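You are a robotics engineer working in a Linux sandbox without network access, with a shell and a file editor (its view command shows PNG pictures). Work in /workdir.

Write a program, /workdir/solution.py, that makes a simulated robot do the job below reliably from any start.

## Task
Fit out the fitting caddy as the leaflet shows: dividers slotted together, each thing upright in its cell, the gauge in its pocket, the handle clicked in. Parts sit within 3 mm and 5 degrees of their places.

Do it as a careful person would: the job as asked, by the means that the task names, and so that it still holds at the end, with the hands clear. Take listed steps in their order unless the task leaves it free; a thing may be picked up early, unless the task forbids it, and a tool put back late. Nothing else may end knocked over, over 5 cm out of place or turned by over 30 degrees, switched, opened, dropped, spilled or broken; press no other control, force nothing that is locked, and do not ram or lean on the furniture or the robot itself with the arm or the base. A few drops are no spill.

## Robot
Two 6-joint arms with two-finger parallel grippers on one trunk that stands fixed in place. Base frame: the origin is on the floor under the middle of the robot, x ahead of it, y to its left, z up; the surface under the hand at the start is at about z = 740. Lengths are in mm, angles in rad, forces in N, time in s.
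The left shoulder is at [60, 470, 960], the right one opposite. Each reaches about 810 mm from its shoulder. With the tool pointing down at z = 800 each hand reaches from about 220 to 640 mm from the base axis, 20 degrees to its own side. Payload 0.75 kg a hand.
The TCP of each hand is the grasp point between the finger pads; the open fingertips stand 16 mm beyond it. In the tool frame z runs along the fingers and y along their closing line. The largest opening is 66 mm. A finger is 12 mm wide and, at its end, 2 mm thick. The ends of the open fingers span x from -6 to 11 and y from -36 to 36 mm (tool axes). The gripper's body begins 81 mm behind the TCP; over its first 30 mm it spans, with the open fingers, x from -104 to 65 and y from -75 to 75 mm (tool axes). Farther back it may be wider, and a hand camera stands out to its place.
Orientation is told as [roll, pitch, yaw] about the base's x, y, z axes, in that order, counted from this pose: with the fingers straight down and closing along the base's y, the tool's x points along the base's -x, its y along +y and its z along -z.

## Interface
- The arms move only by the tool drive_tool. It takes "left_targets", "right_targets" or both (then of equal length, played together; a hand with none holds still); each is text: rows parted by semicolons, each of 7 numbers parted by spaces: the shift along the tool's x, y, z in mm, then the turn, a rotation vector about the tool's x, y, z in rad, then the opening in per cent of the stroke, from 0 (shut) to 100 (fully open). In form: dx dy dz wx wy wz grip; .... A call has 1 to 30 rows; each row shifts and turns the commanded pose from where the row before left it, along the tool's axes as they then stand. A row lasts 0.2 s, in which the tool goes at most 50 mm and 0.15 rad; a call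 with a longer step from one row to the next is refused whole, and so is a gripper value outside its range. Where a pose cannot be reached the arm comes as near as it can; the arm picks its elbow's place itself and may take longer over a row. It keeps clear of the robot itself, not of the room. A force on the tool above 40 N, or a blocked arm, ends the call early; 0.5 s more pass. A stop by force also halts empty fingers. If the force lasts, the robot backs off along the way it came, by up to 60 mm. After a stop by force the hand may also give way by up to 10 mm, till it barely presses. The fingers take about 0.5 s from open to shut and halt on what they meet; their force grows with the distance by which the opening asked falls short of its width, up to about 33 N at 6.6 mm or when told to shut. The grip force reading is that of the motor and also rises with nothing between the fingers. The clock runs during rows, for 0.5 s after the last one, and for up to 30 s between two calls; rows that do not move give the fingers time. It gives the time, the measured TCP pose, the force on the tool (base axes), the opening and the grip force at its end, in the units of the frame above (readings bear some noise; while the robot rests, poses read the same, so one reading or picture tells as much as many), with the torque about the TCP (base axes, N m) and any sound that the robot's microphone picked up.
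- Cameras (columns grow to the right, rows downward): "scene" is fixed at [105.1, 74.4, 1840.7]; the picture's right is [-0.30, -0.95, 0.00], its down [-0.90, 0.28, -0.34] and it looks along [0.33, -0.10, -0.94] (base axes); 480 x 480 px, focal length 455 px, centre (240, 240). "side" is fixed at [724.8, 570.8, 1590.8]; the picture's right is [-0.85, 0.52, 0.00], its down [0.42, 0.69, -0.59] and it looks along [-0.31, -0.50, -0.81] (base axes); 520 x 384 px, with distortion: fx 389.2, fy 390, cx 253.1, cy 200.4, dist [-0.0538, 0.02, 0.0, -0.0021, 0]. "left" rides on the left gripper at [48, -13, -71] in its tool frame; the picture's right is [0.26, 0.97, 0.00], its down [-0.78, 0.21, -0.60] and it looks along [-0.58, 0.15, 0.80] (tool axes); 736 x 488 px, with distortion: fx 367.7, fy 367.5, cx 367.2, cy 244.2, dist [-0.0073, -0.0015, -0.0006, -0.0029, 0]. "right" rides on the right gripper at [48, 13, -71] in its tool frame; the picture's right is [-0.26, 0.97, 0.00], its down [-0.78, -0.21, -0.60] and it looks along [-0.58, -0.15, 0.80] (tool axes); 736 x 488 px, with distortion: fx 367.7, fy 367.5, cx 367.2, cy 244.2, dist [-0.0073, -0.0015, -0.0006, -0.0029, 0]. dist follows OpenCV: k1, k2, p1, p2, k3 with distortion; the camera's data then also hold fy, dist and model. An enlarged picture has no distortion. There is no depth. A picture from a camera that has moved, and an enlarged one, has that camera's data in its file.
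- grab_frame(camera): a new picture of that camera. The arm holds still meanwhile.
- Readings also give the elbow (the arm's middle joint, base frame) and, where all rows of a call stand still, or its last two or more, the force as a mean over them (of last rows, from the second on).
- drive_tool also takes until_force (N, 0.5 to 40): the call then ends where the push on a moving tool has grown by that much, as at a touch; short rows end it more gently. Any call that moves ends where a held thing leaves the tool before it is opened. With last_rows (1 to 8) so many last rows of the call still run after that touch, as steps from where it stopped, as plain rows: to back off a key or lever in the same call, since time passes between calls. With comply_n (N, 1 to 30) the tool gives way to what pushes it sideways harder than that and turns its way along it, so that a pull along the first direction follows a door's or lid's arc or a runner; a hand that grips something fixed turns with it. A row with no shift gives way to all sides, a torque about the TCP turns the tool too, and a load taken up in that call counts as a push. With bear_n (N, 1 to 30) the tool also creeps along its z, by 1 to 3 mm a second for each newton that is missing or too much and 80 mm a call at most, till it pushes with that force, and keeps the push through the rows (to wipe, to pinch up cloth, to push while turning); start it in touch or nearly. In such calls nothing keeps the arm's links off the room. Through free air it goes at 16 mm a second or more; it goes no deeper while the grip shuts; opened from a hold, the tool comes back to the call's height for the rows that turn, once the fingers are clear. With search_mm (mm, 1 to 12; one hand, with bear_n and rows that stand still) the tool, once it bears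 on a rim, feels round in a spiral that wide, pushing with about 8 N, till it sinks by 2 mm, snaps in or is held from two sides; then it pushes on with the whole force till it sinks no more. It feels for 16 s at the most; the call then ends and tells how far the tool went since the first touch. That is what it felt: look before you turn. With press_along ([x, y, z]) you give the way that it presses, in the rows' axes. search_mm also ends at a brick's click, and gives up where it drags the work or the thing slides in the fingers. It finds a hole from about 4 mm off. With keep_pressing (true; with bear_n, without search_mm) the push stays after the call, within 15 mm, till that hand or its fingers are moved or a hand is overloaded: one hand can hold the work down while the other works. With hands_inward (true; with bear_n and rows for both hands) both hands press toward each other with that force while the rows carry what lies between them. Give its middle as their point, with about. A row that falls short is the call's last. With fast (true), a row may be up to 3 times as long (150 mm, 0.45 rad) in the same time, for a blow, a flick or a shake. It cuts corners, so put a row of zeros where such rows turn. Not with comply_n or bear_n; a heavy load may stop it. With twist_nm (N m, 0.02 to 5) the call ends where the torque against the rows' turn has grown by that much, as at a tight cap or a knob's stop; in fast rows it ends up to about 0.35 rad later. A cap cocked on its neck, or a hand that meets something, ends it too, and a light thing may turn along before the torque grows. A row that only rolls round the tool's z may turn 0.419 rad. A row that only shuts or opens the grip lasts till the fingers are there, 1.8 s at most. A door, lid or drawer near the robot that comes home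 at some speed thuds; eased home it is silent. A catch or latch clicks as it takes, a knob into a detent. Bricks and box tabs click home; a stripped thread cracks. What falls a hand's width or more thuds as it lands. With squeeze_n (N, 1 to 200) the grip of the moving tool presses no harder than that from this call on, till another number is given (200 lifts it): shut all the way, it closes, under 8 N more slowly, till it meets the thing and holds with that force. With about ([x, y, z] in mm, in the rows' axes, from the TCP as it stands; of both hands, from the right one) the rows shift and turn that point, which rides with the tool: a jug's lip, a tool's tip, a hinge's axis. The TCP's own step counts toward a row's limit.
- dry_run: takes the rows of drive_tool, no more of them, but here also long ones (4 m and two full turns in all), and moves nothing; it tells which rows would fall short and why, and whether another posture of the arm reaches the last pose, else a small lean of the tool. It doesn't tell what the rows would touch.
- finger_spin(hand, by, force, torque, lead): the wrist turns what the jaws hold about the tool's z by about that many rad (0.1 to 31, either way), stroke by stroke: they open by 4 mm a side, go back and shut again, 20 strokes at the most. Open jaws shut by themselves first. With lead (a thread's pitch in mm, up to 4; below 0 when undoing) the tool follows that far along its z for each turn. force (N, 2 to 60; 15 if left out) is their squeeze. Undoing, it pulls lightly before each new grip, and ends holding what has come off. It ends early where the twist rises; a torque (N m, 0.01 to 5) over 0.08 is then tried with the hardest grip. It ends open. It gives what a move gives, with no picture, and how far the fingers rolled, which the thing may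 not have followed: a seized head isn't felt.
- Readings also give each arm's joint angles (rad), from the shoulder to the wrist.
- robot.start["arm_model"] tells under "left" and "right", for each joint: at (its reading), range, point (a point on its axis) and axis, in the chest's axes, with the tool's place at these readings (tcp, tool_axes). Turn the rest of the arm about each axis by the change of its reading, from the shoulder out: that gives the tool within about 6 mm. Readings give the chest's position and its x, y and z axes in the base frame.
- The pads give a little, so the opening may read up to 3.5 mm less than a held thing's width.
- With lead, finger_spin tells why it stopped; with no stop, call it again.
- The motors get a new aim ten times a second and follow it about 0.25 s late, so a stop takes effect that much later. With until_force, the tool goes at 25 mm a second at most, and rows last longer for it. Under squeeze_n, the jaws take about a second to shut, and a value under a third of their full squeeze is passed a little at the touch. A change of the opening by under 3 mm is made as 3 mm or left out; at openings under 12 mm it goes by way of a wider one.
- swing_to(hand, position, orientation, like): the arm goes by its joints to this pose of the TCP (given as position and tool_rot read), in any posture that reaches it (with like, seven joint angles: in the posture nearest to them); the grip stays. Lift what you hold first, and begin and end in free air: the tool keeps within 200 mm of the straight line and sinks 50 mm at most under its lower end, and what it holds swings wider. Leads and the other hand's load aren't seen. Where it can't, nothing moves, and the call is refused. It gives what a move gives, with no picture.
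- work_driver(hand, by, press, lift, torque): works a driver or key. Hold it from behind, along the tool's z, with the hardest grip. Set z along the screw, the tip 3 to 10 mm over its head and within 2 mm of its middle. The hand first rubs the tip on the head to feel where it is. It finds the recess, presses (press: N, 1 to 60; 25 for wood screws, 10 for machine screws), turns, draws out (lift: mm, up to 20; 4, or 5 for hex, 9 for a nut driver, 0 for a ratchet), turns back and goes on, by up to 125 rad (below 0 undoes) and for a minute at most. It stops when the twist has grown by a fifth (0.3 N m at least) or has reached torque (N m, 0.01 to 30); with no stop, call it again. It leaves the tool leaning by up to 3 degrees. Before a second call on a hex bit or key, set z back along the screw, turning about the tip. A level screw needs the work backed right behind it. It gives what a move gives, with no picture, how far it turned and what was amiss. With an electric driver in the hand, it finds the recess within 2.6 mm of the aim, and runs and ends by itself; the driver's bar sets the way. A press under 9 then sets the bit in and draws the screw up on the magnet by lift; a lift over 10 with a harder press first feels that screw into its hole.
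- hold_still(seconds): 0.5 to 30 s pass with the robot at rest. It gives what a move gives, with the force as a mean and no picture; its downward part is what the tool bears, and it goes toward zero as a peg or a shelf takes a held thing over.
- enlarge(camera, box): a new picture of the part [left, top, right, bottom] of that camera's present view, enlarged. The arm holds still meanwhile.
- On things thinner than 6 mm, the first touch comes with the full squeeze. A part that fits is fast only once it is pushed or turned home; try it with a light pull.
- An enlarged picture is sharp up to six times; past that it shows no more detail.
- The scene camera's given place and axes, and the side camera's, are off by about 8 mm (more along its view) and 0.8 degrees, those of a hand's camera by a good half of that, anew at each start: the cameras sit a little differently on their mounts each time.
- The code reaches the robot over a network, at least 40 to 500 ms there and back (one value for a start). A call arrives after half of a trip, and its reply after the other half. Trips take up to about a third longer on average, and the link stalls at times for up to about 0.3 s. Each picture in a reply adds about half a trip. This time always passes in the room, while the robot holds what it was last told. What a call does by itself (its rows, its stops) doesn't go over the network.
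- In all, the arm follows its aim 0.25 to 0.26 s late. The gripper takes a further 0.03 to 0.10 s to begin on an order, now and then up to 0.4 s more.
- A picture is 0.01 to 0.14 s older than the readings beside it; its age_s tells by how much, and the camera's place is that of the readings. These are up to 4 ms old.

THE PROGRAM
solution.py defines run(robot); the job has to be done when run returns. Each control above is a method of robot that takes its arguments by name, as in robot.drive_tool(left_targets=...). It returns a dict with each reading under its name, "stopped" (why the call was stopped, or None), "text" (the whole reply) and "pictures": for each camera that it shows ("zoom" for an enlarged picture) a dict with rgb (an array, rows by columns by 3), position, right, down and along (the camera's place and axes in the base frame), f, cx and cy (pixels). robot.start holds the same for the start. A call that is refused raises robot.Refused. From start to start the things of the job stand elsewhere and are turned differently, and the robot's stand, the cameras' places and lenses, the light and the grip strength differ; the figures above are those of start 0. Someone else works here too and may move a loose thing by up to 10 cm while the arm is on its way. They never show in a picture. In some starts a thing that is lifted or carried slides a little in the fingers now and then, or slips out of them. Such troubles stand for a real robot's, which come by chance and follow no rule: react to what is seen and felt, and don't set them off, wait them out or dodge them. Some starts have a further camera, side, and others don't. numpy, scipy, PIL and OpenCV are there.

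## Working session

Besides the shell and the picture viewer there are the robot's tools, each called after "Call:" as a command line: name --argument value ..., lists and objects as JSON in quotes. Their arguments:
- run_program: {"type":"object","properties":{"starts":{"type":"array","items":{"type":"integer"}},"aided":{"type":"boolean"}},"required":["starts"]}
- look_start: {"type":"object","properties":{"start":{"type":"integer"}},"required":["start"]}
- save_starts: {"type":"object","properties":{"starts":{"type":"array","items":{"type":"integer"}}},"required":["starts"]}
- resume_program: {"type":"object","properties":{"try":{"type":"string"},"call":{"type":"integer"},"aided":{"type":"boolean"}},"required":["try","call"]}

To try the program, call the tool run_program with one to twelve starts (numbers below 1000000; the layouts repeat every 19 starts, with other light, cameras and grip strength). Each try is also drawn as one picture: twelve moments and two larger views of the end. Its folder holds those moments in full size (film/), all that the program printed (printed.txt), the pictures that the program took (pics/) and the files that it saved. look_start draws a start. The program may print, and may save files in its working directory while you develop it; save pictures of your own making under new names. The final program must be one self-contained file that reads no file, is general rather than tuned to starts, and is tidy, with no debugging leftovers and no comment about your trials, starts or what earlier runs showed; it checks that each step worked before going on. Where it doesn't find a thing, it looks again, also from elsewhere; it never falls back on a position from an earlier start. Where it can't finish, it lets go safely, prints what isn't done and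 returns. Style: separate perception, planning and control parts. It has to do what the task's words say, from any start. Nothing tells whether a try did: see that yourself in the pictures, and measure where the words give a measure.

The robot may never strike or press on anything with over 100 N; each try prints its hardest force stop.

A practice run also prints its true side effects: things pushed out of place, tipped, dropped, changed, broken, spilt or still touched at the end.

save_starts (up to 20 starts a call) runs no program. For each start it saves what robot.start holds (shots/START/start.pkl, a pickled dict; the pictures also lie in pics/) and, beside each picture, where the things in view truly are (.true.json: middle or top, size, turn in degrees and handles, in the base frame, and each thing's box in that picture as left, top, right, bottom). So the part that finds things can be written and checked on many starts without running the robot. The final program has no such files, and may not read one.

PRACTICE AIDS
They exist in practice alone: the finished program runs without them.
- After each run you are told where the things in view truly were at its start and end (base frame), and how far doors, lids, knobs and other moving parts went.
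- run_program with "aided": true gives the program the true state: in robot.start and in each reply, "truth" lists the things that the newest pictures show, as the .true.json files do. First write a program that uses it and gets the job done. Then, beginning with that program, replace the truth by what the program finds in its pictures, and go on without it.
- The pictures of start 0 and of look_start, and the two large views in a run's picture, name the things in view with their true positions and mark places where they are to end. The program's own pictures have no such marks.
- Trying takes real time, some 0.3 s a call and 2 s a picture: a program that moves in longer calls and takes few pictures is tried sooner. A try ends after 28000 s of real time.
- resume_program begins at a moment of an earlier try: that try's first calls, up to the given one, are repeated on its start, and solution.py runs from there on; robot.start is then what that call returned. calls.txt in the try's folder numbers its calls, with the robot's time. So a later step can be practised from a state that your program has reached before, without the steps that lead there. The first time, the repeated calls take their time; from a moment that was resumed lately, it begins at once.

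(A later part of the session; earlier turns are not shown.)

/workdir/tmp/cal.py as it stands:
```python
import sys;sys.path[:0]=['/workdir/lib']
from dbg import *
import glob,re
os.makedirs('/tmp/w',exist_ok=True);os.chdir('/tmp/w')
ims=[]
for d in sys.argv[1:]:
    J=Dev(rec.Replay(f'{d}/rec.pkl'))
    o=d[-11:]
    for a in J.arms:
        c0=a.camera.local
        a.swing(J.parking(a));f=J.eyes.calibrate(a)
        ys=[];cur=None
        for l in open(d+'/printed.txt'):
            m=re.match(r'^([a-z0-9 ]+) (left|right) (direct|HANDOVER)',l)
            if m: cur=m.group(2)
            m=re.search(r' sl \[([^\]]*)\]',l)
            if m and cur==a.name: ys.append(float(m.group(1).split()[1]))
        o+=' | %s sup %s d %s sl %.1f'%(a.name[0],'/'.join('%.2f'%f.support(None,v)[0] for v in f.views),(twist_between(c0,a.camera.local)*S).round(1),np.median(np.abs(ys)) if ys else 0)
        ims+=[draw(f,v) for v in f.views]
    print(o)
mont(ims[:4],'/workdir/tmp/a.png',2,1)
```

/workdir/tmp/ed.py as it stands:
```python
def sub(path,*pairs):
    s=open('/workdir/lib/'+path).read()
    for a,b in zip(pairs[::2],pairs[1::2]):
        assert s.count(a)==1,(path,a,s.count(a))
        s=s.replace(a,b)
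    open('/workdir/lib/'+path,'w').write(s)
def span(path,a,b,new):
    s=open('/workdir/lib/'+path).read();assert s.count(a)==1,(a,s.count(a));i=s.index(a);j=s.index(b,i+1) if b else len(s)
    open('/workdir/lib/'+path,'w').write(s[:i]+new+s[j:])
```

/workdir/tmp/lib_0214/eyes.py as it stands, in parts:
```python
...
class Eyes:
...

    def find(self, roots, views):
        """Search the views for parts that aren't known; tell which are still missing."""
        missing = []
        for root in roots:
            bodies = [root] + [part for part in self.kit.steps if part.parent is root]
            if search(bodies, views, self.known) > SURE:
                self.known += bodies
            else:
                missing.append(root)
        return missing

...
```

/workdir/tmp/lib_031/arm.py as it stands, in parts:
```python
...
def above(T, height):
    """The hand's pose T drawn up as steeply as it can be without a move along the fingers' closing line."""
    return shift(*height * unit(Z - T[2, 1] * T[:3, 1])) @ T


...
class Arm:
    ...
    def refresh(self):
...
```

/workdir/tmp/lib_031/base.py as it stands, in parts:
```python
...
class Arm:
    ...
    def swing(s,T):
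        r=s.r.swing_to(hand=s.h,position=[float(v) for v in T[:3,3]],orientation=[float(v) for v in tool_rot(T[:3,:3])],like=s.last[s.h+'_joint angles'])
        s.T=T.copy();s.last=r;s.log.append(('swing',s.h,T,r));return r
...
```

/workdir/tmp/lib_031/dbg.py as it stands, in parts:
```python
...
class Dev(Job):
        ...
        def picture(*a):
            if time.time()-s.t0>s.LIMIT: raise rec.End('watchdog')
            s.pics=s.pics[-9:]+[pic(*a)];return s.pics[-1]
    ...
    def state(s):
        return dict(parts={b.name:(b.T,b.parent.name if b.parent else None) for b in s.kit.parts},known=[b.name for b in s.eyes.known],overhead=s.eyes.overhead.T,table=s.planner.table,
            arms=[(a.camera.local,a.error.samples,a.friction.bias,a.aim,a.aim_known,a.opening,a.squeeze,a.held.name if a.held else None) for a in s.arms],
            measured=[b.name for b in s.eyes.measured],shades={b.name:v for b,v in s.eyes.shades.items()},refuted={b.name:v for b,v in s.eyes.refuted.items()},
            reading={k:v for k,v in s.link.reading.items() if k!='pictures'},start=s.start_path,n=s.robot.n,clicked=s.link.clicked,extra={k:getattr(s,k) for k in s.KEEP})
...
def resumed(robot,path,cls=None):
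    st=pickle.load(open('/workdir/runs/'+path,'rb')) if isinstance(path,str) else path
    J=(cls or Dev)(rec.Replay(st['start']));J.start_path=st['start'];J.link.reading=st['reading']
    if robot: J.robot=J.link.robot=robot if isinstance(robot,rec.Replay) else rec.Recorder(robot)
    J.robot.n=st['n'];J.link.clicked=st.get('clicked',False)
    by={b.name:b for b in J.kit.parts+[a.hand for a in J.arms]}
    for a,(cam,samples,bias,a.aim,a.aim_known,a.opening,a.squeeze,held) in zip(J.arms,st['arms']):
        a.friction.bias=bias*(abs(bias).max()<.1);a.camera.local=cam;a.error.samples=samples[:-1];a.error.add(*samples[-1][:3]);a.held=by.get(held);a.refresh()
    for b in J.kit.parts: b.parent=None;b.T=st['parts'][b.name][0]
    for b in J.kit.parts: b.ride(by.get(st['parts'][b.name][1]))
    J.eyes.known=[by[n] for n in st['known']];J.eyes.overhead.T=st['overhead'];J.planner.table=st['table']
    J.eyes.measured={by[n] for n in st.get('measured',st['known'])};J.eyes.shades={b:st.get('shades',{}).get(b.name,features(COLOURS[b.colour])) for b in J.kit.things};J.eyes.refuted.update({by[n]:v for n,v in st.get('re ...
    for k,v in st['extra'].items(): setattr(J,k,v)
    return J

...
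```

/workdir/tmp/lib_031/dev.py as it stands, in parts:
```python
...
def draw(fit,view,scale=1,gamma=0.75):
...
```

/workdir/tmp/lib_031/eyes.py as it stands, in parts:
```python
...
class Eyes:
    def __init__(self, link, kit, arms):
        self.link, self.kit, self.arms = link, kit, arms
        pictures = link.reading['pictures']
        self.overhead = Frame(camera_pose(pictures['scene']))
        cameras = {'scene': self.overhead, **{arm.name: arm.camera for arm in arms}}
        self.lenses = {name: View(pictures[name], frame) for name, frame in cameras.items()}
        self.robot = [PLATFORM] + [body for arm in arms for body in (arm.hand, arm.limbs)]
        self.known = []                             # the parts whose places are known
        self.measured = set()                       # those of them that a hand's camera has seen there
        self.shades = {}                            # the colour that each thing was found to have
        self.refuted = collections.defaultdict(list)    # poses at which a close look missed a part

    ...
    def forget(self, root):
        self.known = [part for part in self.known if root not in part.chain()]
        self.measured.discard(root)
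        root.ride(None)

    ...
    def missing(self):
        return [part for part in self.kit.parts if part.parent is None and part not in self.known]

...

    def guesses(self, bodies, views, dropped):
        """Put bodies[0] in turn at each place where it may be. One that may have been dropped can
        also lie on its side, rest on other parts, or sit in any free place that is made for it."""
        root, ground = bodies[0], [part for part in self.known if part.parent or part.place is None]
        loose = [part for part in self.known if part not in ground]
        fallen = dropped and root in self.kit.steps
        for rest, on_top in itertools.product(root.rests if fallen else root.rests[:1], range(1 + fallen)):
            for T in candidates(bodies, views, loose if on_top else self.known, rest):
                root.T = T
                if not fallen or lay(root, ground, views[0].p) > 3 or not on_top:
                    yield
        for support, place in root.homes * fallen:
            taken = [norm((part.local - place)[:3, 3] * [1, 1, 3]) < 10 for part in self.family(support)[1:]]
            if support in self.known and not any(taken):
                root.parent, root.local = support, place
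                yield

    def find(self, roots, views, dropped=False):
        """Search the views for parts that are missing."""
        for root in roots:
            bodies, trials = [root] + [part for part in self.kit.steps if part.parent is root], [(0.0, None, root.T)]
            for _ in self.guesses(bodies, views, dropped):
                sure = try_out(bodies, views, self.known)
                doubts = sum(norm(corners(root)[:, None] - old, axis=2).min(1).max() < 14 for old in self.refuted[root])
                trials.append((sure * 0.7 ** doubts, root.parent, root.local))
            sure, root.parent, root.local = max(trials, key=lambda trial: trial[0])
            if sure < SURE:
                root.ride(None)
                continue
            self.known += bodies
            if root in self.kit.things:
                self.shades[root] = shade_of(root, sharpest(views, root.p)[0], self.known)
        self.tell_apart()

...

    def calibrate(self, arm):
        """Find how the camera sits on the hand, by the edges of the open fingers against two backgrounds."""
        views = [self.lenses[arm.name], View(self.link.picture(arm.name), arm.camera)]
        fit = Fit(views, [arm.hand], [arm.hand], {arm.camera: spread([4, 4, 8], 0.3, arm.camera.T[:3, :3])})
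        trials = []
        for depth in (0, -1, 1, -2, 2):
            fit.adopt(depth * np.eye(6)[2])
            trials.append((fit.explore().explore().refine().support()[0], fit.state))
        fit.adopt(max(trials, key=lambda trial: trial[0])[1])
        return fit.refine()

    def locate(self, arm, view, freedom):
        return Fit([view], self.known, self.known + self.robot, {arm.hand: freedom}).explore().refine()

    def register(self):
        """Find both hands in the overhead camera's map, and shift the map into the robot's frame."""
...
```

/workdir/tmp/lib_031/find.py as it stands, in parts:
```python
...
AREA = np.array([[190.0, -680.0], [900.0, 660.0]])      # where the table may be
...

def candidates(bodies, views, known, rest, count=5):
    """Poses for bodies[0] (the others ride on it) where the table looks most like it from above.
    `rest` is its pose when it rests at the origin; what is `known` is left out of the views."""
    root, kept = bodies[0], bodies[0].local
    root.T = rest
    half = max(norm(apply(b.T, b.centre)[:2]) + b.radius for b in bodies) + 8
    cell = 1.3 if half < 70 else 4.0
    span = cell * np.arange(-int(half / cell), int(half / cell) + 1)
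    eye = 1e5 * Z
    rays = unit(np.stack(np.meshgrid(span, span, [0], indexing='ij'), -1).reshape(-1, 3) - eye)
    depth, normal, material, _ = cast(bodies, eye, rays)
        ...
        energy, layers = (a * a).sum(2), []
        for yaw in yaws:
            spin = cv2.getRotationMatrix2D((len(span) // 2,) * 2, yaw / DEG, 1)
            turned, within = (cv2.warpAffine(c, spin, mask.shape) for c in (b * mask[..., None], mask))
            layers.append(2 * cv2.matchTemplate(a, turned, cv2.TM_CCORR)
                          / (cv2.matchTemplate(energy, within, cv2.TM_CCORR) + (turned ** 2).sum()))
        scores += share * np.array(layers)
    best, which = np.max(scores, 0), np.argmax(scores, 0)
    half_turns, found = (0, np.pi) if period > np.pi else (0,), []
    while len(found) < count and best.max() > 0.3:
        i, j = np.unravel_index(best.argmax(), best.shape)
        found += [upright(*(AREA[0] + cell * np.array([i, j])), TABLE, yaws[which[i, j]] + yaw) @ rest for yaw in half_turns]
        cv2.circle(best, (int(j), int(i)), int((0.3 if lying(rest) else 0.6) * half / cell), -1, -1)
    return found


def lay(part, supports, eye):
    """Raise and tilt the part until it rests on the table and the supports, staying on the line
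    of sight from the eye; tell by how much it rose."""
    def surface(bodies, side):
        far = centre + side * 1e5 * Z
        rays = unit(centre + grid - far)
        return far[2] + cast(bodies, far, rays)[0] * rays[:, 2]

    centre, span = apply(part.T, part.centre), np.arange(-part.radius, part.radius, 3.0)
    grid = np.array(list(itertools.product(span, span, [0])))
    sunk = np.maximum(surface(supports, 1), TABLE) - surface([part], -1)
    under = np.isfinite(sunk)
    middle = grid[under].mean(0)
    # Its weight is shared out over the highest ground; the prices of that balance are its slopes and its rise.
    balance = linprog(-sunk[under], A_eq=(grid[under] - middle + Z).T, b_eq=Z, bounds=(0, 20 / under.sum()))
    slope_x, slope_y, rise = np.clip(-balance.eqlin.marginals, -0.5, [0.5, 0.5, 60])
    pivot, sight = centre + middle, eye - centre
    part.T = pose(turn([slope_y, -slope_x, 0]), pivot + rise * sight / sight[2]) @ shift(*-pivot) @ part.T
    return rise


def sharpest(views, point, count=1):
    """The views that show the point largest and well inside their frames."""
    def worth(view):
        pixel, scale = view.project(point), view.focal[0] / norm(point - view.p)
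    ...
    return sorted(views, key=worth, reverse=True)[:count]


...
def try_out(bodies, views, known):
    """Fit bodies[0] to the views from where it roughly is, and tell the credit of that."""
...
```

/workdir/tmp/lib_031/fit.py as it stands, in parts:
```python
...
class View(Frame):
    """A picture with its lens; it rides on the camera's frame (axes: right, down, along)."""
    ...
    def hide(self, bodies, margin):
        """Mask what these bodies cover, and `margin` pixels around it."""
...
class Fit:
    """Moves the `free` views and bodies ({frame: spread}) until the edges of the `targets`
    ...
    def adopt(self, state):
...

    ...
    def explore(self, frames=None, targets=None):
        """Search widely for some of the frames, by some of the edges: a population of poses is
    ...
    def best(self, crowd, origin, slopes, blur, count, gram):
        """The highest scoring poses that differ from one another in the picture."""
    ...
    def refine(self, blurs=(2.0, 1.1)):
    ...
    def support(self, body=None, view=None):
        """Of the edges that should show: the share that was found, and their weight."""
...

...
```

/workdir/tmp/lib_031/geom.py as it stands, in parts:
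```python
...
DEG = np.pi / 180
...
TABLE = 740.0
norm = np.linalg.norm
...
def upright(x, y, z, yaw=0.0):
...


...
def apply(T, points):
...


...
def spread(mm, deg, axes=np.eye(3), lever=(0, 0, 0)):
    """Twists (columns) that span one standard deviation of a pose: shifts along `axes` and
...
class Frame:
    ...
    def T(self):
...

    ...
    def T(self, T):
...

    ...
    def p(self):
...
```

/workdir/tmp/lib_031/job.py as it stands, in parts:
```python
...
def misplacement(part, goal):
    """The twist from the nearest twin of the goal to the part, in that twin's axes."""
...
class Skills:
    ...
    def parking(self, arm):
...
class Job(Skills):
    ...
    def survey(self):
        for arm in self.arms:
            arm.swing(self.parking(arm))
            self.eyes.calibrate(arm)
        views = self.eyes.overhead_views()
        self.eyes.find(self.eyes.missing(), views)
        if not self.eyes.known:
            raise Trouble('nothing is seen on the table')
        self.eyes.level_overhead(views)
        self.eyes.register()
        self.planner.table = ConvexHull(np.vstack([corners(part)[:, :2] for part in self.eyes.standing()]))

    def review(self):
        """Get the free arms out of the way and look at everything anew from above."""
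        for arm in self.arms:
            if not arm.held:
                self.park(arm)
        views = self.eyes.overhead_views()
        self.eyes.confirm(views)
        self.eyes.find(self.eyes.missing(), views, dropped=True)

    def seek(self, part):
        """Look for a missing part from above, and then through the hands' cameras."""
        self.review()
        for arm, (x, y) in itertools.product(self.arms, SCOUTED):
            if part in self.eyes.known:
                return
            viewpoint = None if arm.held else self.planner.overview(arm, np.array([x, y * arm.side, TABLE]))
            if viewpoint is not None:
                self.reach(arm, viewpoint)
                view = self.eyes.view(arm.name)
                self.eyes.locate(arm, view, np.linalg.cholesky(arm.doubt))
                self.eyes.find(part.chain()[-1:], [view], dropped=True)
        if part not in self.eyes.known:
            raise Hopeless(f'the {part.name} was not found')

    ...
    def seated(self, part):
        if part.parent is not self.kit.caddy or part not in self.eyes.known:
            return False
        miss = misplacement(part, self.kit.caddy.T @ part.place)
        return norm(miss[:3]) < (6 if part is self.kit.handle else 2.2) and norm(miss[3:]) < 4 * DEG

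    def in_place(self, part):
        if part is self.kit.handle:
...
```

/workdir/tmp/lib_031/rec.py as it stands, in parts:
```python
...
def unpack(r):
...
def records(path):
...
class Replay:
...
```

View /workdir/tmp/a.png

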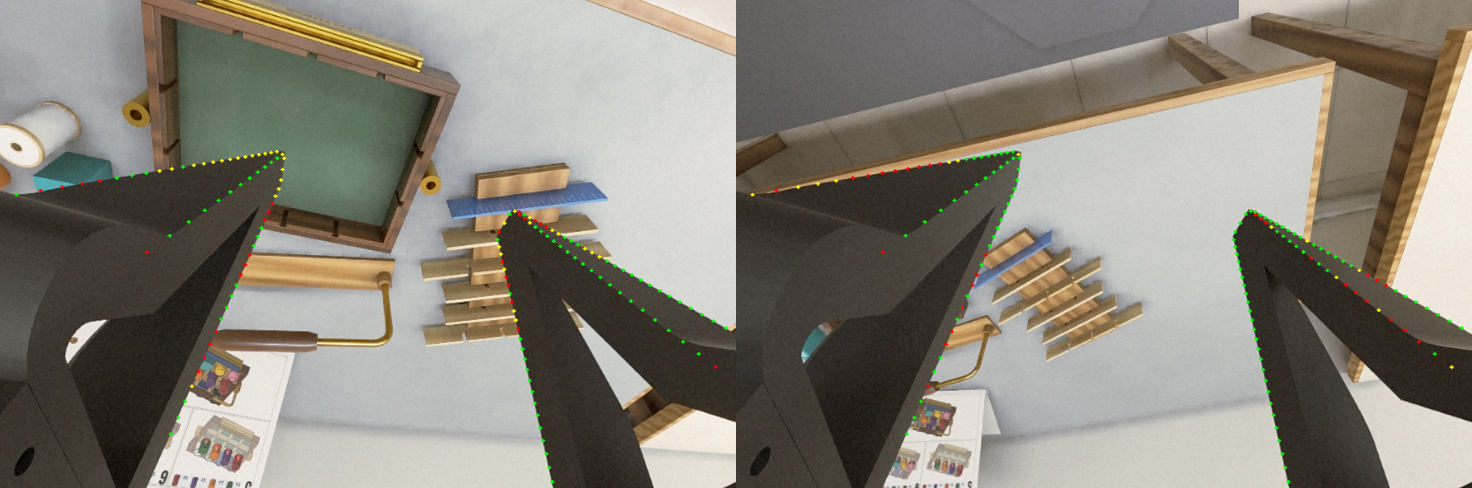

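```bash
cd /workdir; cat > tmp/calset.py <<'E'
import sys;sys.path[:0]=['/workdir/lib']
from dbg import *
import glob,re
out={}
for d in sorted(glob.glob('/workdir/runs/02[2-9]_start*')+glob.glob('/workdir/runs/03*_start*')):
    try: R=list(itertools.islice(rec.records(d+'/rec.pkl'),5))
    except Exception as e: continue
    if len(R)==5 and [r[0] for r in R]==['start','swing_to','grab_frame','swing_to','grab_frame']:
        out[int(d.split('start')[-1])]=d
print(sorted(out));pickle.dump(out,open('/workdir/tmp/calset.pkl','wb'))
E
python tmp/calset.py; cat > tmp/cal3.py <<'E'
import sys;sys.path[:0]=['/workdir/lib']
from dbg import *
os.makedirs('/tmp/w',exist_ok=True);os.chdir('/tmp/w')
D=pickle.load(open('/workdir/tmp/calset.pkl','rb'))
for n in (eval(sys.argv[1]) if len(sys.argv)>1 else sorted(D)):
    J=Dev(rec.Replay(D[n]+'/rec.pkl'));o='%d'%n
    for a in J.arms:
        a.swing(J.parking(a));p=J.link.picture(a.name);first=J.eyes.lenses[a.name]
        rgb=np.where((p['rgb'].astype(int).sum(2)>first.rgb.astype(int).sum(2))[...,None],p['rgb'],first.rgb)
        v=View({**p,'rgb':rgb},a.camera)
        f=Fit([v],[a.hand],[a.hand],{a.camera:spread([4,4,8],0.3,a.camera.T[:3,:3])})
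        rng=np.random.default_rng(0);res=[];t=time.time()
        for k in range(40):
            f.adopt(rng.normal(size=6)*1.2);f.explore().refine((5,3,2,1.1)) if k%2 else f.refine((16,9,5,3,2,1.1))
            res.append((f.support()[0],f.state.copy(),k%2))
        res.sort(key=lambda r:-r[0]);b=res[0]
        near=[r for r in res if norm((r[1]-b[1])[:3]*[4,4,8])<1]
        far=[r[0] for r in res if norm((r[1]-b[1])[:3]*[4,4,8])>=1]
        o+=' | %.2f n %d+%d next %.2f %s %.0fs'%(b[0],sum(1-r[2] for r in near),sum(r[2] for r in near),max(far+[0]),b[1].round(1),time.time()-t)
    print(o,flush=True)
E
OMP_NUM_THREADS=1 python tmp/cal3.py
```

```text
[0, 4, 7, 8, 10, 13, 38, 39, 40, 41, 42, 43, 44, 45, 46, 47, 48, 49, 50, 51, 52, 53, 54, 55, 56, 58, 63, 65]
0 | 0.73 n 20+20 next 0.00 [ 0.3 -0.1  0.9  0.3 -0.2 -1.1] 1s | 0.85 n 20+19 next 0.62 [ 0.   0.8  0.7 -1.1  0.3 -0.6] 1s
4 | 0.78 n 20+18 next 0.61 [ 0.6 -0.8 -0.3 -0.4  0.2 -0.1] 1s | 0.83 n 20+19 next 0.57 [-0.5 -0.5 -0.4  0.   0.  -0.8] 1s
7 | 0.72 n 20+20 next 0.00 [ 0.4  0.5 -0.1  0.5 -0.1 -0.3] 1s | 0.77 n 20+18 next 0.60 [-0.4  0.2  0.7  0.4  0.1  0.6] 1s
8 | 0.57 n 13+17 next 0.45 [ 0.   1.  -0.8  0.5 -0.1  0.2] 1s | 0.81 n 20+20 next 0.00 [ 1.3 -0.8 -0.   0.  -0.1 -1.9] 1s
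10 | 0.61 n 20+16 next 0.51 [-0.1 -0.3 -0.9  0.9 -0.2 -1.5] 1s | 0.66 n 20+18 next 0.54 [ 0.7 -0.1  0.1  0.1  0.1  0.3] 1s
13 | 0.59 n 20+20 next 0.00 [ 0.1  0.9  0.3 -0.1  0.4 -0.6] 1s | 0.72 n 20+18 next 0.59 [ 0.2  0.6 -0.1 -0.3  0.4 -0.2] 1s
38 | 0.68 n 20+19 next 0.51 [-0.6 -1.3  0.   0.3 -0.4 -0.3] 1s | 0.70 n 20+16 next 0.59 [-0.3  0.2 -1.   0.1  0.5  1. ] 1s
39 | 0.66 n 19+20 next 0.55 [-0.4  0.6 -1.1  0.1 -0.2 -0.7] 1s | 0.77 n 20+19 next 0.45 [-0.6 -0.2  1.7  0.2 -0.1  0.6] 1s
40 | 0.68 n 18+19 next 0.51 [ 1.  -0.1  1.1 -0.3 -0.3 -0.8] 1s | 0.81 n 20+18 next 0.67 [ 0.5  0.1 -0.4  0.4  0.1  0.5] 1s
41 | 0.65 n 20+20 next 0.00 [-0.1 -0.9 -0.   0.1  0.1 -0.2] 1s | 0.85 n 20+20 next 0.00 [ 0.5 -1.2  0.1  0.4  0.4 -0.1] 1s
42 | 0.70 n 20+19 next 0.57 [-0.3 -0.1  0.  -0.6 -0.4 -1. ] 1s | 0.76 n 20+15 next 0.62 [ 0.7 -0.2 -0.9 -0.   0.5  0.8] 1s
43 | 0.68 n 20+18 next 0.57 [ 0.  -0.5 -0.2  0.6  0.3 -0.4] 1s | 0.73 n 20+20 next 0.00 [-0.6 -0.1  0.1  0.1 -0.1  0.4] 1s
44 | 0.64 n 20+20 next 0.00 [ 0.3  0.3 -1.1 -0.1  0.   0.5] 1s | 0.73 n 20+20 next 0.00 [ 0.3  0.4  0.  -0.3  0.1  0.8] 1s
45 | 0.60 n 20+20 next 0.00 [ 1.1 -0.1  0.4 -0.7  0.3 -0.6] 1s | 0.66 n 15+16 next 0.57 [-0.2  0.4 -0.5 -0.   0.  -0.1] 1s
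46 | 0.56 n 20+19 next 0.45 [-0.2 -0.  -0.3  0.2 -0.3  0.1] 1s | 0.70 n 20+16 next 0.56 [ 0.3 -0.1 -0.6  0.4 -0.1  0.1] 1s
47 | 0.65 n 20+20 next 0.00 [ 1.4 -0.8 -1.   0.3  0.4 -0.9] 1s | 0.72 n 18+20 next 0.22 [-1.2 -0.8 -0.1 -0.   0.1 -0.1] 1s
48 | 0.64 n 0+8 next 0.54 [-2.  -0.6 -0.9 -0.1 -0.6 -1.1] 1s | 0.75 n 20+18 next 0.59 [-0.8  1.   0.5 -0.3  0.3  0.8] 1s
49 | 0.68 n 17+16 next 0.60 [-1.1 -0.2 -0.8  0.3 -0.1 -0.9] 1s | 0.67 n 20+18 next 0.49 [-0.1  0.  -0.6  0.2 -0.5 -1.1] 1s
50 | 0.64 n 20+20 next 0.00 [ 0.4 -0.1  0.1  0.5  0.  -0.1] 1s | 0.69 n 20+15 next 0.59 [ 1.2  0.5 -0.1 -0.2  0.   0.9] 1s
51 | 0.55 n 20+19 next 0.45 [-0.3  0.7  0.2 -0.6 -0.2 -0.6] 1s | 0.72 n 20+19 next 0.59 [ 0.  -1.3  0.3  0.4  0.2  1. ] 1s
52 | 0.64 n 20+18 next 0.25 [ 2.   0.4  0.4 -0.3  0.5  0.4] 1s | 0.67 n 20+18 next 0.51 [-0.9 -0.4 -0.5  0.1 -0.2  0.6] 1s
53 | 0.62 n 19+18 next 0.54 [-0.4  0.  -0.7  0.3 -0.1 -1. ] 1s | 0.73 n 20+19 next 0.63 [-0.3  0.   0.1  0.1 -0.   0.4] 1s
54 | 0.66 n 20+19 next 0.49 [ 0.5 -0.6 -0.5 -0.1 -0.2 -0.3] 1s | 0.81 n 20+19 next 0.69 [-0.3 -0.8  0.   0.8 -0.1  1.1] 1s
55 | 0.71 n 20+19 next 0.56 [ 0.3 -0.6 -0.3  0.5  0.4  0.5] 1s | 0.74 n 20+18 next 0.53 [-0.   1.1  0.6 -0.4  0.3 -0.4] 1s
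56 | 0.61 n 20+16 next 0.52 [ 1.1  0.4 -0.4 -0.2  0.2 -0.5] 1s | 0.69 n 16+16 next 0.61 [ 0.9  0.6 -0.3  0.   0.2  0.3] 1s
58 | 0.70 n 20+19 next 0.55 [-0.4 -1.8  0.1 -0.  -0.  -0.8] 1s | 0.75 n 20+19 next 0.56 [ 0.2 -1.2  0.   0.5 -0.1 -0.1] 1s
63 | 0.67 n 20+20 next 0.00 [ 0.9 -0.6  1.  -0.3  0.3 -0.5] 1s | 0.75 n 20+18 next 0.63 [ 0.5  0.7 -0.  -0.3 -0.1 -0.4] 1s
65 | 0.58 n 20+20 next 0.00 [ 0.2  0.2  0.7  0.2  0.1 -0.4] 1s | 0.66 n 20+19 next 0.48 [-2.  -0.5  0.5 -0.3 -0.4  0.6] 1s
```

```bash
cd /workdir; cat > tmp/e2.py <<'E'
from ed import *
span('eyes.py','    def calibrate(self, arm):','    def locate(','''    def calibrate(self, arm):
        """Find how the camera sits on the hand, by the edges of the open fingers. They stand out
        best where the brighter of two backgrounds is kept."""
        picture, earlier = self.link.picture(arm.name), self.lenses[arm.name].rgb
        brighter = picture['rgb'].mean(2, keepdims=True) > earlier.mean(2, keepdims=True)
        view = View({**picture, 'rgb': np.where(brighter, picture['rgb'], earlier)}, arm.camera)
        fit = Fit([view], [arm.hand], [arm.hand], {arm.camera: spread([4, 4, 6], 0.3, arm.camera.T[:3, :3])})
        trials = []
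        for state in 1.3 * np.random.default_rng(0).normal(size=(40, 6)):
            fit.adopt(state)
            trials.append((fit.explore().refine((5.0, 3.0, 2.0, 1.1)).support()[0], fit.state))
        fit.adopt(max(trials, key=lambda trial: trial[0])[1])
        return fit.refine()

''')
sub('job.py','''        miss = misplacement(part, self.kit.caddy.T @ part.place)
        return norm(miss[:3]) < (6 if part is self.kit.handle else 2.2) and norm(miss[3:]) < 4 * DEG
''','''        miss = misplacement(part, self.kit.caddy.T @ part.place)
        off = norm(miss[:3] + np.cross(miss[3:], part.height / 2 * Z))
        return off < (6 if part is self.kit.handle else 2.2) and norm(miss[3:]) < 4.5 * DEG
''')
E
cd tmp; python e2.py; cd ..; OMP_NUM_THREADS=1 python tmp/cal.py /workdir/runs/031_start48 /workdir/runs/031_start{38,47,49,50,51,53,54,55,65} /workdir/runs/029_start{40,42,45,52} | sed 's/ sl [0-9.]*//g'; grep -h '^handle' runs/031_start*/printed.txt
```

```text
031_start48 | l sup 0.64 d [ 4.  -9.2 -4.4  0.3 -0.1 -0.2] | r sup 0.75 d [-4.5 -4.6  0.7 -0.2 -0.1  0.1]
031_start38 | l sup 0.68 d [ 3.2 -3.4  3.2  0.2  0.1 -0. ] | r sup 0.70 d [ 4.  -0.  -6.9 -0.3 -0.1  0.1]
031_start47 | l sup 0.65 d [ 8.9  3.6 -4.7  0.1  0.1 -0.3] | r sup 0.72 d [ 4.4 -3.7  1.1 -0.  -0.  -0.1]
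031_start49 | l sup 0.68 d [ 3.4 -5.5 -4.8  0.2  0.  -0.2] | r sup 0.67 d [ 2.7  0.4 -3.8  0.3  0.1 -0.2]
031_start50 | l sup 0.64 d [ 0.1  1.7  0.9  0.   0.1 -0. ] | r sup 0.69 d [-2.2  4.5 -1.9 -0.1 -0.1  0.2]
031_start51 | l sup 0.55 d [-3.1 -0.6 -0.6  0.1 -0.2 -0.1] | r sup 0.72 d [ 2.4  0.8  5.2 -0.3  0.1  0.2]
031_start53 | l sup 0.61 d [ 2.7 -2.4 -4.6  0.2  0.  -0.2] | r sup 0.73 d [-0.1 -1.1  0.3 -0.1  0.   0.1]
031_start54 | l sup 0.66 d [ 4.8  0.6 -1.8  0.1 -0.1 -0. ] | r sup 0.81 d [ 2.7 -0.5  2.  -0.2  0.2  0.3]
031_start55 | l sup 0.71 d [ 3.4  0.2 -0.6 -0.1  0.2  0. ] | r sup 0.74 d [-6.2 -1.7  1.1  0.  -0.1 -0.2]
031_start65 | l sup 0.58 d [-3.5  1.6  4.   0.1  0.1 -0.1] | r sup 0.66 d [ 1.4 -7.8  4.1  0.  -0.1  0.2]
029_start40 | l sup 0.68 d [-3.9  5.1  7.2  0.2 -0.2 -0.1] | r sup 0.81 d [ 0.8  2.2 -2.8 -0.1  0.1  0.1]
029_start42 | l sup 0.70 d [-0.  -1.4  0.4  0.2 -0.3 -0.2] | r sup 0.76 d [ 4.   3.8 -5.3 -0.3 -0.1  0.1]
029_start45 | l sup 0.59 d [-0.6  4.6  2.8 -0.  -0.2 -0.2] | r sup 0.66 d [ 1.5 -0.3 -4.4  0.  -0.  -0. ]
029_start52 | l sup 0.64 d [-1.2  8.8  1.8 -0.2 -0.   0. ] | r sup 0.67 d [ 4.5 -2.7 -2.1 -0.1  0.   0.2]
handle left direct cost 1.4 lean 26 [ 3.  2. 91.] cpu 149 t 1223
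handle left direct cost 1.0 lean 15 [ 0.  2. 90.] cpu 509 t 2082
handle left direct cost 3.1 lean 36 [ 3.  4. 92.] cpu 229 t 1709
handle left direct cost 1.0 lean 19 [ 2.  2. 90.] cpu 204 t 1686
handle left direct cost 1.5 lean 26 [ 3.  2. 91.] cpu 186 t 1399
handle right direct cost 7.1 lean 46 [ 3. -6. 93.] cpu 191 t 1297
handle left direct cost 1.8 lean 26 [ 3.  2. 91.] cpu 260 t 1750
handle left direct cost 2.1 lean 32 [ 2.  4. 91.] cpu 247 t 1624
handle left direct cost 1.0 lean 19 [ 2.  2. 90.] cpu 163 t 1268
handle right direct cost 4.4 lean 40 [ 4. -4. 92.] cpu 187 t 1261
```

```bash
cd /workdir; tmp/log.sh 030_start0 | sed -n '1,60p' | cut -c1-150; ls runs/030_start0/*.pkl; cat > tmp/ly.py <<'E'
import sys;sys.path[:0]=['/workdir/lib']
from dbg import *
import find,eyes
os.makedirs('/tmp/w',exist_ok=True);os.chdir('/tmp/w')
def load(run,state,after):
    """State, and the overhead views that follow call `after`."""
    J=resumed(None,f'{run}/state_{state}.pkl')
    R=list(rec.records(f'/workdir/runs/{run}/rec.pkl'))
    i=next(i for i in range(after,len(R)) if R[i][0]=='grab_frame' and R[i][1]['camera']=='scene' and R[i+1][0]=='enlarge' and R[i+2][0]=='enlarge')
    J.link.reading=[r for n,k,r in R[:i] if not isinstance(r,str) and 'left_position' in r][-1]
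    for a in J.arms:
        if a.held: J.eyes.forget(a.held)
        a.held=None;a.refresh()
    V=[]
    for n,k,r in R[i:]:
        if k.get('camera')!='scene' or (V and n=='grab_frame'): break
        v=View(list(rec.unpack(r)['pictures'].values())[0],J.eyes.overhead);v.hide(J.eyes.robot,0.012*v.focal[0]);V.append(v)
    return J,V
E
cat > tmp/ly1.py <<'E'
from ly import *
J,V=load('030_start0',169,158)
v=sharpest(V,np.array([463,335,756.]))[0]
cv2.imwrite('/workdir/tmp/a.png',cv2.resize(v.rgb[...,::-1],None,fx=2,fy=2))
E
cd tmp; OMP_NUM_THREADS=1 python ly1.py
```

```text
== 030_start0
missing []
long divider 1 left direct cost 1.1 lean 0 [-15.   0.  20.] t5
DROP long divider 1 [400. 338. 792.] c 27
Trying again: the long divider 1 has left the fingers.
REVIEW c29
   found long divider 1 rack [400. 337. 746.] x [-0.06 -1.    0.  ] z [-0.01  0.    1.  ] tilt 1 moved ?
long divider 1 left direct cost 1.1 lean 0 [-15.   0.  20.] t51
short divider 1 left direct cost 0.8 lean 0 [ 0.  0. 20.] t135
DROP short divider 1 [357. 340. 776.] c 94
Trying again: the short divider 1 has left the fingers.
REVIEW c96
   found short divider 1 rack [357. 339. 746.] x [-0.06 -1.   -0.  ] z [-0.01  0.    1.  ] tilt 0 moved ?
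short divider 1 left direct cost 0.8 lean 0 [ 0.  0. 20.] t171
short divider 2 left direct cost 1.5 lean 12 [ 0.  0. 20.] t238
DROP short divider 2 [442. 335. 791.] c 156
Trying again: the short divider 2 has left the fingers.
REVIEW c158
   found short divider 2 None [ 193. -208.  742.] x [0.01 1.   0.  ] z [ 1.   -0.01  0.  ] tilt 90 moved ?
Trying again: the short divider 2 is out of reach.
REVIEW c170
Trying again: the short divider 2 is out of reach.
REVIEW c180
Trying again: the short divider 2 is out of reach.
REVIEW c190
Trying again: the short divider 2 is out of reach.
REVIEW c200
Trying again: the short divider 2 is out of reach.
REVIEW c210
FAILED short divider 2 too many tries
{'swing_to': (2, 2), 'grab_frame': (37, 37), 'enlarge': (96, 53), 'drive_tool': (84, 201)}
UNDONE ['long divider 2', 'short divider 2', 'short divider 3', 'black reel', 'blue reel', 'grey reel', 'white reel', 'red reel', 'purple reel', 'need
runs/030_start0/looks.pkl
runs/030_start0/rec.pkl
runs/030_start0/state_107.pkl
runs/030_start0/state_145.pkl
runs/030_start0/state_15.pkl
runs/030_start0/state_169.pkl
runs/030_start0/state_179.pkl
runs/030_start0/state_189.pkl
runs/030_start0/state_199.pkl
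runs/030_start0/state_209.pkl
runs/030_start0/state_219.pkl
runs/030_start0/state_39.pkl
runs/030_start0/state_82.pkl
```

View /workdir/tmp/a.png

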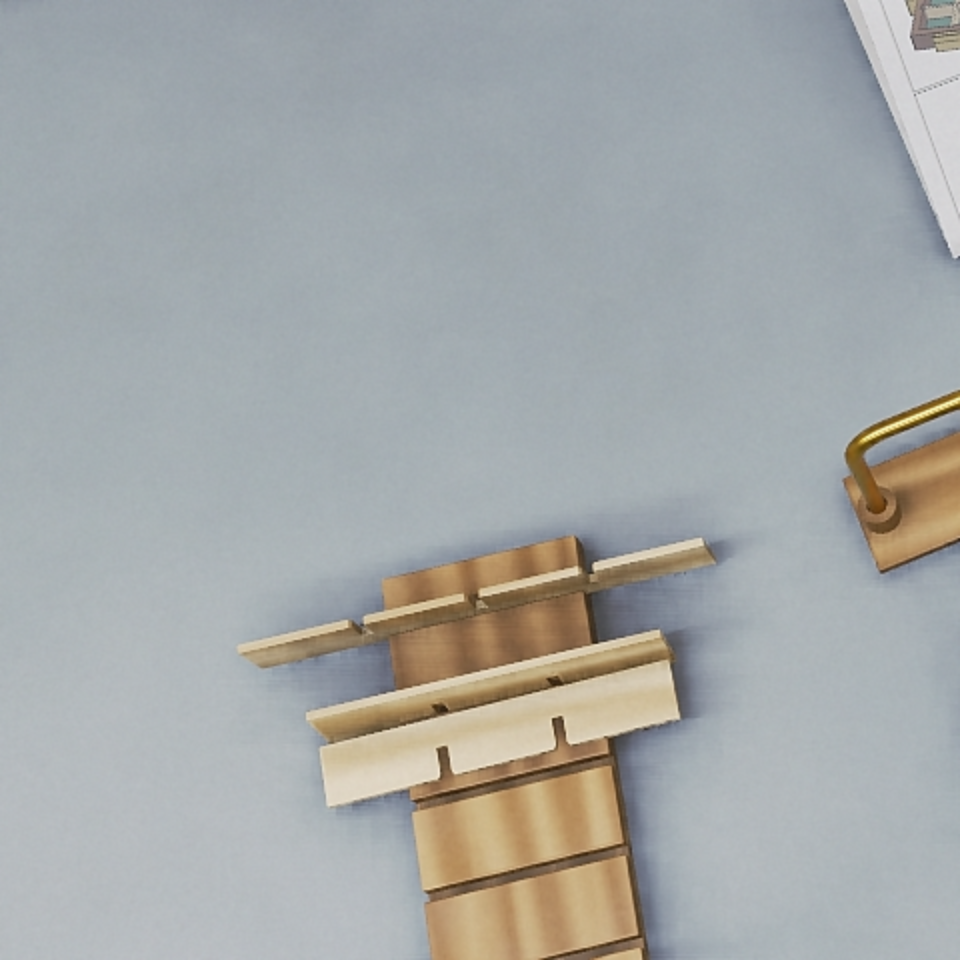

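```bash
cd /workdir/tmp; cat > ly1.py <<'E'
from ly import *
run,state,after,name=sys.argv[1],int(sys.argv[2]),int(sys.argv[3]),sys.argv[4]
J,V=load(run,state,after)
p=next(b for b in J.kit.parts if b.name==name);J.eyes.forget(p)
if len(sys.argv)>5: p.T=upright(*eval(sys.argv[5]),0)
t0=eyes.try_out
def tr(bodies,views,known):
    a=bodies[0].p;r=t0(bodies,views,known);b=bodies[0]
    print(a.round(),'->',apply(b.T,b.centre).round(),'x',b.T[:3,0],'z',b.T[:3,2],b.parent and b.parent.name,'%.2f'%r);return r
eyes.try_out=tr
t=time.time();J.eyes.find([p],V,True);print('found',p in J.eyes.known,apply(p.T,p.centre).round(),p.T[:3,2],'%.0fs'%(time.time()-t))
v=sharpest(V,p.p)[0];f=Fit([v],[p],J.eyes.known,{p:spread(.1,.1)}).refine()
cv2.imwrite('/workdir/tmp/a.png',draw(f,v,2))
pickle.dump(J.state(),open('/tmp/w/found.pkl','wb'))
E
OMP_NUM_THREADS=1 python ly1.py 030_start0 169 158 'short divider 2'; cat ../lib/geom.py | sed -n 1,138p | grep -n 'def \|class ' | cut -c1-140
```

```text
[ 196. -155.  742.] -> [ 208. -159.  742.] x [0.01 1.   0.  ] z [ 1.   -0.01  0.  ] None 0.34
[ 224. -157.  742.] -> [ 207. -154.  742.] x [-0.01 -1.    0.  ] z [-1.    0.01  0.  ] None 0.30
[ 196. -187.  742.] -> [ 207. -188.  742.] x [0.01 1.   0.  ] z [ 1.   -0.01  0.  ] None 0.36
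[ 224. -189.  742.] -> [ 207. -189.  742.] x [-0.01 -1.    0.  ] z [-1.    0.01  0.  ] None 0.33
[ 196. -223.  742.] -> [ 207. -224.  742.] x [0.01 1.   0.  ] z [ 1.   -0.01  0.  ] None 0.36
[ 224. -225.  742.] -> [ 207. -225.  742.] x [-0.01 -1.    0.  ] z [-1.    0.01  0.  ] None 0.31
[359. 339. 746.] -> [360. 340. 760.] x [-0.06 -1.    0.  ] z [ 0.01 -0.    1.  ] rack 0.29
[401. 337. 746.] -> [398. 337. 760.] x [-0.06 -1.   -0.  ] z [-0.22  0.01  0.98] rack 0.11
[443. 334. 746.] -> [442. 335. 760.] x [-0.06 -1.    0.  ] z [-0.04  0.    1.  ] rack 0.19
[384. -11. 746.] -> [384. -11. 760.] x [ 1. -0. -0.] z [0. 0. 1.] caddy 0.04
found True [ 207. -224.  742.] [ 1.   -0.01  0.  ] 1s
23:def unit(v):
28:def turn(rotvec):
32:def rotvec(R):
36:def pose(R=np.eye(3), p=(0, 0, 0)):
42:def shift(x, y, z):
46:def upright(x, y, z, yaw=0.0):
50:def inv(T):
54:def apply(T, points):
58:def nudged(T, twist):
63:def twist_between(A, B):
68:def between(A, B, step):
75:def along_edges(points, spacing):
80:def nearest_rotation(M):
85:def yaw_of(T):
89:def tilt_of(T):
93:def wrap(angle, period=2 * np.pi):
97:def cross_matrix(v):
101:def spread(mm, deg, axes=np.eye(3), lever=(0, 0, 0)):
111:class Frame:
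114:    def __init__(self, T=np.eye(4), parent=None):
119:    def T(self):
123:    def T(self, T):
126:    def set_local(self, T):
130:    def p(self):
133:    def ride(self, parent):
137:    def chain(self):
```

```bash
cd /workdir/tmp; cat > e3.py <<'E'
from ed import *
sub('find.py','''def candidates(bodies, views, known, rest, count=5):
    """Poses for bodies[0] (the others ride on it) where the table looks most like it from above.
    `rest` is its pose when it rests at the origin; what is `known` is left out of the views."""''',
'''def nearness(points, origin):
    """A weight for places: a part that was lost at `origin` (if not None) is likelier near there."""
    return 1.0 if origin is None else 0.72 + 0.28 * np.exp(-0.5 * (norm(points[..., :2] - origin[:2], axis=-1) / 130) ** 2)


def candidates(bodies, views, known, rest, origin=None):
    """Poses for bodies[0] (the others ride on it) where the table looks most like it from above.
    `rest` is its pose when it rests at the origin; what is `known` is left out of the views."""''',
'''    half_turns, found = (0, np.pi) if period > np.pi else (0,), []
    while len(found) < count and best.max() > 0.3:
        i, j = np.unravel_index(best.argmax(), best.shape)
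        found += [upright(*(AREA[0] + cell * np.array([i, j])), TABLE, yaws[which[i, j]] + yaw) @ rest for yaw in half_turns]
''','''    places = AREA[0] + cell * np.moveaxis(np.indices(best.shape), 0, -1)
    best *= (best > 0.3) * nearness(places, origin) ** 2
    half_turns, found = (0, np.pi) if period > np.pi else (0,), []
    while len(found) < (5 if origin is None else 14) and best.max() > 0:
        i, j = np.unravel_index(best.argmax(), best.shape)
        found += [upright(*places[i, j], TABLE, yaws[which[i, j]] + yaw) @ rest for yaw in half_turns]
''')
sub('eyes.py','''        self.refuted = collections''','''        self.lost = {}                              # where a part was before it went missing
        self.refuted = collections''',
'''        self.measured.discard(root)
''','''        if root in self.measured or root not in self.lost:
            self.lost[root] = root.p
        self.measured.discard(root)
''',
'''    def guesses(self, bodies, views, dropped):
        """Put bodies[0] in turn at each place where it may be. One that may have been dropped can
        also lie on its side, rest on other parts, or sit in any free place that is made for it."""''',
'''    def guesses(self, bodies, views):
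        """Put bodies[0] in turn at each place where it may be. One that was lost can also lie
        on its side, rest on other parts, or sit in any free place that is made for it."""''',
"fallen = dropped and root in self.kit.steps","fallen = root in self.lost and root in self.kit.steps",
"loose if on_top else self.known, rest):","loose if on_top else self.known, rest, self.lost.get(root)):",
"def find(self, roots, views, dropped=False):","def find(self, roots, views):",
"self.guesses(bodies, views, dropped)","self.guesses(bodies, views)",
"sure = try_out(bodies, views, self.known)\n","sure = try_out(bodies, views, self.known) * nearness(root.p, self.lost.get(root))\n")
sub('job.py',"self.eyes.find(self.eyes.missing(), views, dropped=True)","self.eyes.find(self.eyes.missing(), views)","[view], dropped=True)","[view])")
sub('dbg.py',"refuted={b.name:v","lost={b.name:v for b,v in s.eyes.lost.items()},refuted={b.name:v","    for k,v in st['extra']","    J.eyes.lost={by[n]:v for n,v in st.get('lost',{}).items()}\n    for k,v in st['extra']")
E
python e3.py; sed -i 's/^if len(sys.argv)>5: p.T=.*/if len(sys.argv)>5: J.eyes.lost[p]=np.array(eval(sys.argv[5]),float)/; s/find(\[p\],V,True)/find([p],V)/' ly1.py;  OMP_NUM_THREADS=1 python ly1.py 030_start0 169 158 'short divider 2' '(442,335,791)'
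```

```text
[450. 331. 758.] -> [464. 332. 765.] x [ 0.05  1.   -0.03] z [ 0.88 -0.03  0.48] None 0.60
[480. 332. 756.] -> [466. 333. 756.] x [-0.05 -1.    0.  ] z [-1.    0.05  0.  ] None 0.59
[ 196. -155.  742.] -> [ 208. -159.  742.] x [0.01 1.   0.  ] z [ 1.   -0.01  0.  ] None 0.34
[ 224. -157.  742.] -> [ 207. -154.  742.] x [-0.01 -1.    0.  ] z [-1.    0.01  0.  ] None 0.30
[ 196. -187.  742.] -> [ 207. -188.  742.] x [0.01 1.   0.  ] z [ 1.   -0.01  0.  ] None 0.36
[ 224. -189.  742.] -> [ 207. -189.  742.] x [-0.01 -1.    0.  ] z [-1.    0.01  0.  ] None 0.33
[ 196. -223.  742.] -> [ 207. -224.  742.] x [0.01 1.   0.  ] z [ 1.   -0.01  0.  ] None 0.36
[ 224. -225.  742.] -> [ 207. -225.  742.] x [-0.01 -1.    0.  ] z [-1.    0.01  0.  ] None 0.31
[ 196. -123.  742.] -> [ 208. -124.  742.] x [0.01 1.   0.  ] z [ 1.   -0.01  0.  ] None 0.33
[ 224. -125.  742.] -> [ 208. -122.  742.] x [-0.01 -1.    0.  ] z [-1.    0.01  0.  ] None 0.31
[ 196. -255.  742.] -> [ 207. -259.  742.] x [0.01 1.   0.  ] z [ 1.   -0.01  0.  ] None 0.34
[ 224. -257.  742.] -> [ 207. -257.  742.] x [-0.01 -1.    0.  ] z [-1.    0.01  0.  ] None 0.30
[196. -91. 742.] -> [208. -91. 742.] x [0.01 1.   0.  ] z [ 1.   -0.01  0.  ] None 0.36
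[224. -93. 742.] -> [208. -90. 742.] x [-0.01 -1.    0.  ] z [-1.    0.01  0.  ] None 0.33
[459. 329. 766.] -> [477. 329. 773.] x [ 0.08  1.   -0.05] z [ 0.87 -0.04  0.48] None 0.51
[484. 328. 779.] -> [477. 329. 772.] x [-0.08 -1.    0.05] z [-0.87  0.04 -0.48] None 0.53
[408. 376. 766.] -> [413. 361. 766.] x [ 0.99 -0.03  0.13] z [-0.03 -1.   -0.03] None 0.30
[407. 348. 766.] -> [413. 361. 766.] x [-0.99  0.03 -0.14] z [0.03 1.   0.  ] None 0.32
[425. 360. 766.] -> [430. 351. 767.] x [0.71 0.69 0.14] z [ 0.69 -0.72  0.07] None 0.26
[444. 339. 769.] -> [427. 353. 767.] x [-0.7  -0.7  -0.14] z [-0.68  0.72 -0.13] None 0.26
[450. 325. 756.] -> [438. 316. 756.] x [ 0.55 -0.84  0.  ] z [-0.84 -0.55  0.  ] None 0.26
[426. 309. 756.] -> [436. 314. 756.] x [-0.55  0.83  0.  ] z [0.83 0.55 0.  ] None 0.27
[424. 343. 756.] -> [415. 330. 756.] x [ 0.7  -0.71  0.  ] z [-0.71 -0.7   0.  ] None 0.30
[404. 323. 756.] -> [415. 330. 756.] x [-0.71  0.7   0.  ] z [0.7  0.71 0.  ] None 0.25
[460. 361. 764.] -> [464. 359. 771.] x [ 0.06  1.   -0.07] z [ 0.88 -0.02  0.48] None 0.38
[485. 360. 777.] -> [464. 360. 770.] x [-0.06 -1.    0.07] z [-0.88  0.02 -0.48] None 0.39
[405. 291. 756.] -> [415. 305. 756.] x [-1.    0.07  0.  ] z [0.07 1.   0.  ] None 0.35
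[405. 317. 766.] -> [410. 302. 766.] x [ 0.99 -0.09  0.13] z [-0.09 -1.   -0.01] None 0.34
[359. 339. 746.] -> [360. 340. 760.] x [-0.06 -1.    0.  ] z [ 0.01 -0.    1.  ] rack 0.29
[401. 337. 746.] -> [398. 337. 760.] x [-0.06 -1.   -0.  ] z [-0.22  0.01  0.98] rack 0.11
[443. 334. 746.] -> [442. 335. 760.] x [-0.06 -1.    0.  ] z [-0.04  0.    1.  ] rack 0.19
[384. -11. 746.] -> [384. -11. 760.] x [ 1. -0. -0.] z [0. 0. 1.] caddy 0.04
found True [464. 332. 765.] [ 0.88 -0.03  0.48] 2s
```

```bash
cd /workdir/tmp; cat > e4.py <<'E'
from ed import *
sub('eyes.py','''                if not fallen or lay(root, ground, views[0].p) > 3 or not on_top:
                    yield
''','''                if fallen:
                    if lay(root, ground, views[0].p) < 3 and on_top:
                        continue
                    try_out(bodies, views, self.known)
                    lay(root, ground, views[0].p)
                yield
''')
sub('find.py',"np.clip(-balance.eqlin.marginals, -0.5, [0.5, 0.5, 60])","np.clip(-balance.eqlin.marginals, [-0.6, -0.6, -60], [0.6, 0.6, 60])",
"Raise and tilt the part until it rests","Lift or lower the part, and tilt it, until it rests")
E
python e4.py; OMP_NUM_THREADS=1 python ly1.py 030_start0 169 158 'short divider 2' '(442,335,791)' | awk 'NR%2==0 || /found/' | awk '$NF>0.37 || /found/';  OMP_NUM_THREADS=1 python ly1.py 030_start8 $(ls ../runs/030_start8/state_* | sed 's/.*_//;s/.pkl//' | sort -n | tail -1) 95 handle '(615,-20,780)' | tail -1;  OMP_NUM_THREADS=1 python ly1.py 029_start65 $(ls ../runs/029_start65/state_* | sed 's/.*_//;s/.pkl//' | sort -n | tail -1) 687 handle '(615,-20,780)' | tail -1; cp a.png b.png; grep -h stand ../runs/028_start44/printed.txt | head -3; OMP_NUM_THREADS=1 python ly1.py 028_start44 $(ls ../runs/028_start44/state_*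 | sed 's/.*_//;s/.pkl//' | sort -n | tail -1) 880 handle '(600,50,780)' | tail -1; python -c "
import cv2,numpy as np
cv2.imwrite('a.png',cv2.resize(np.hstack([cv2.imread('b.png'),cv2.imread('a.png')]),None,fx=.75,fy=.75))"
```

```text
[453. 335. 756.] -> [466. 333. 756.] x [0.04 1.   0.01] z [ 1.   -0.04  0.  ] None 0.65
[480. 333. 756.] -> [466. 333. 756.] x [-0.05 -1.    0.  ] z [-1.    0.05  0.  ] None 0.59
[453. 335. 756.] -> [466. 333. 756.] x [0.04 1.   0.01] z [ 1.   -0.04  0.  ] None 0.65
[481. 332. 756.] -> [466. 333. 756.] x [-0.04 -1.   -0.01] z [-1.    0.04 -0.  ] None 0.59
[454. 362. 756.] -> [467. 360. 756.] x [0.04 1.   0.01] z [ 1.   -0.04  0.  ] None 0.44
[482. 361. 756.] -> [467. 361. 756.] x [-0.04 -1.   -0.01] z [-1.    0.04 -0.  ] None 0.44
found True [466. 333. 756.] [ 1.   -0.04  0.  ] 4s
found True [678. -25. 748.] [-0.94  0.33  0.07] 6s
found True [701. -25. 748.] [-0.86  0.5   0.07] 6s
found True [624. -17. 748.] [0.99 0.11 0.06] 6s
```

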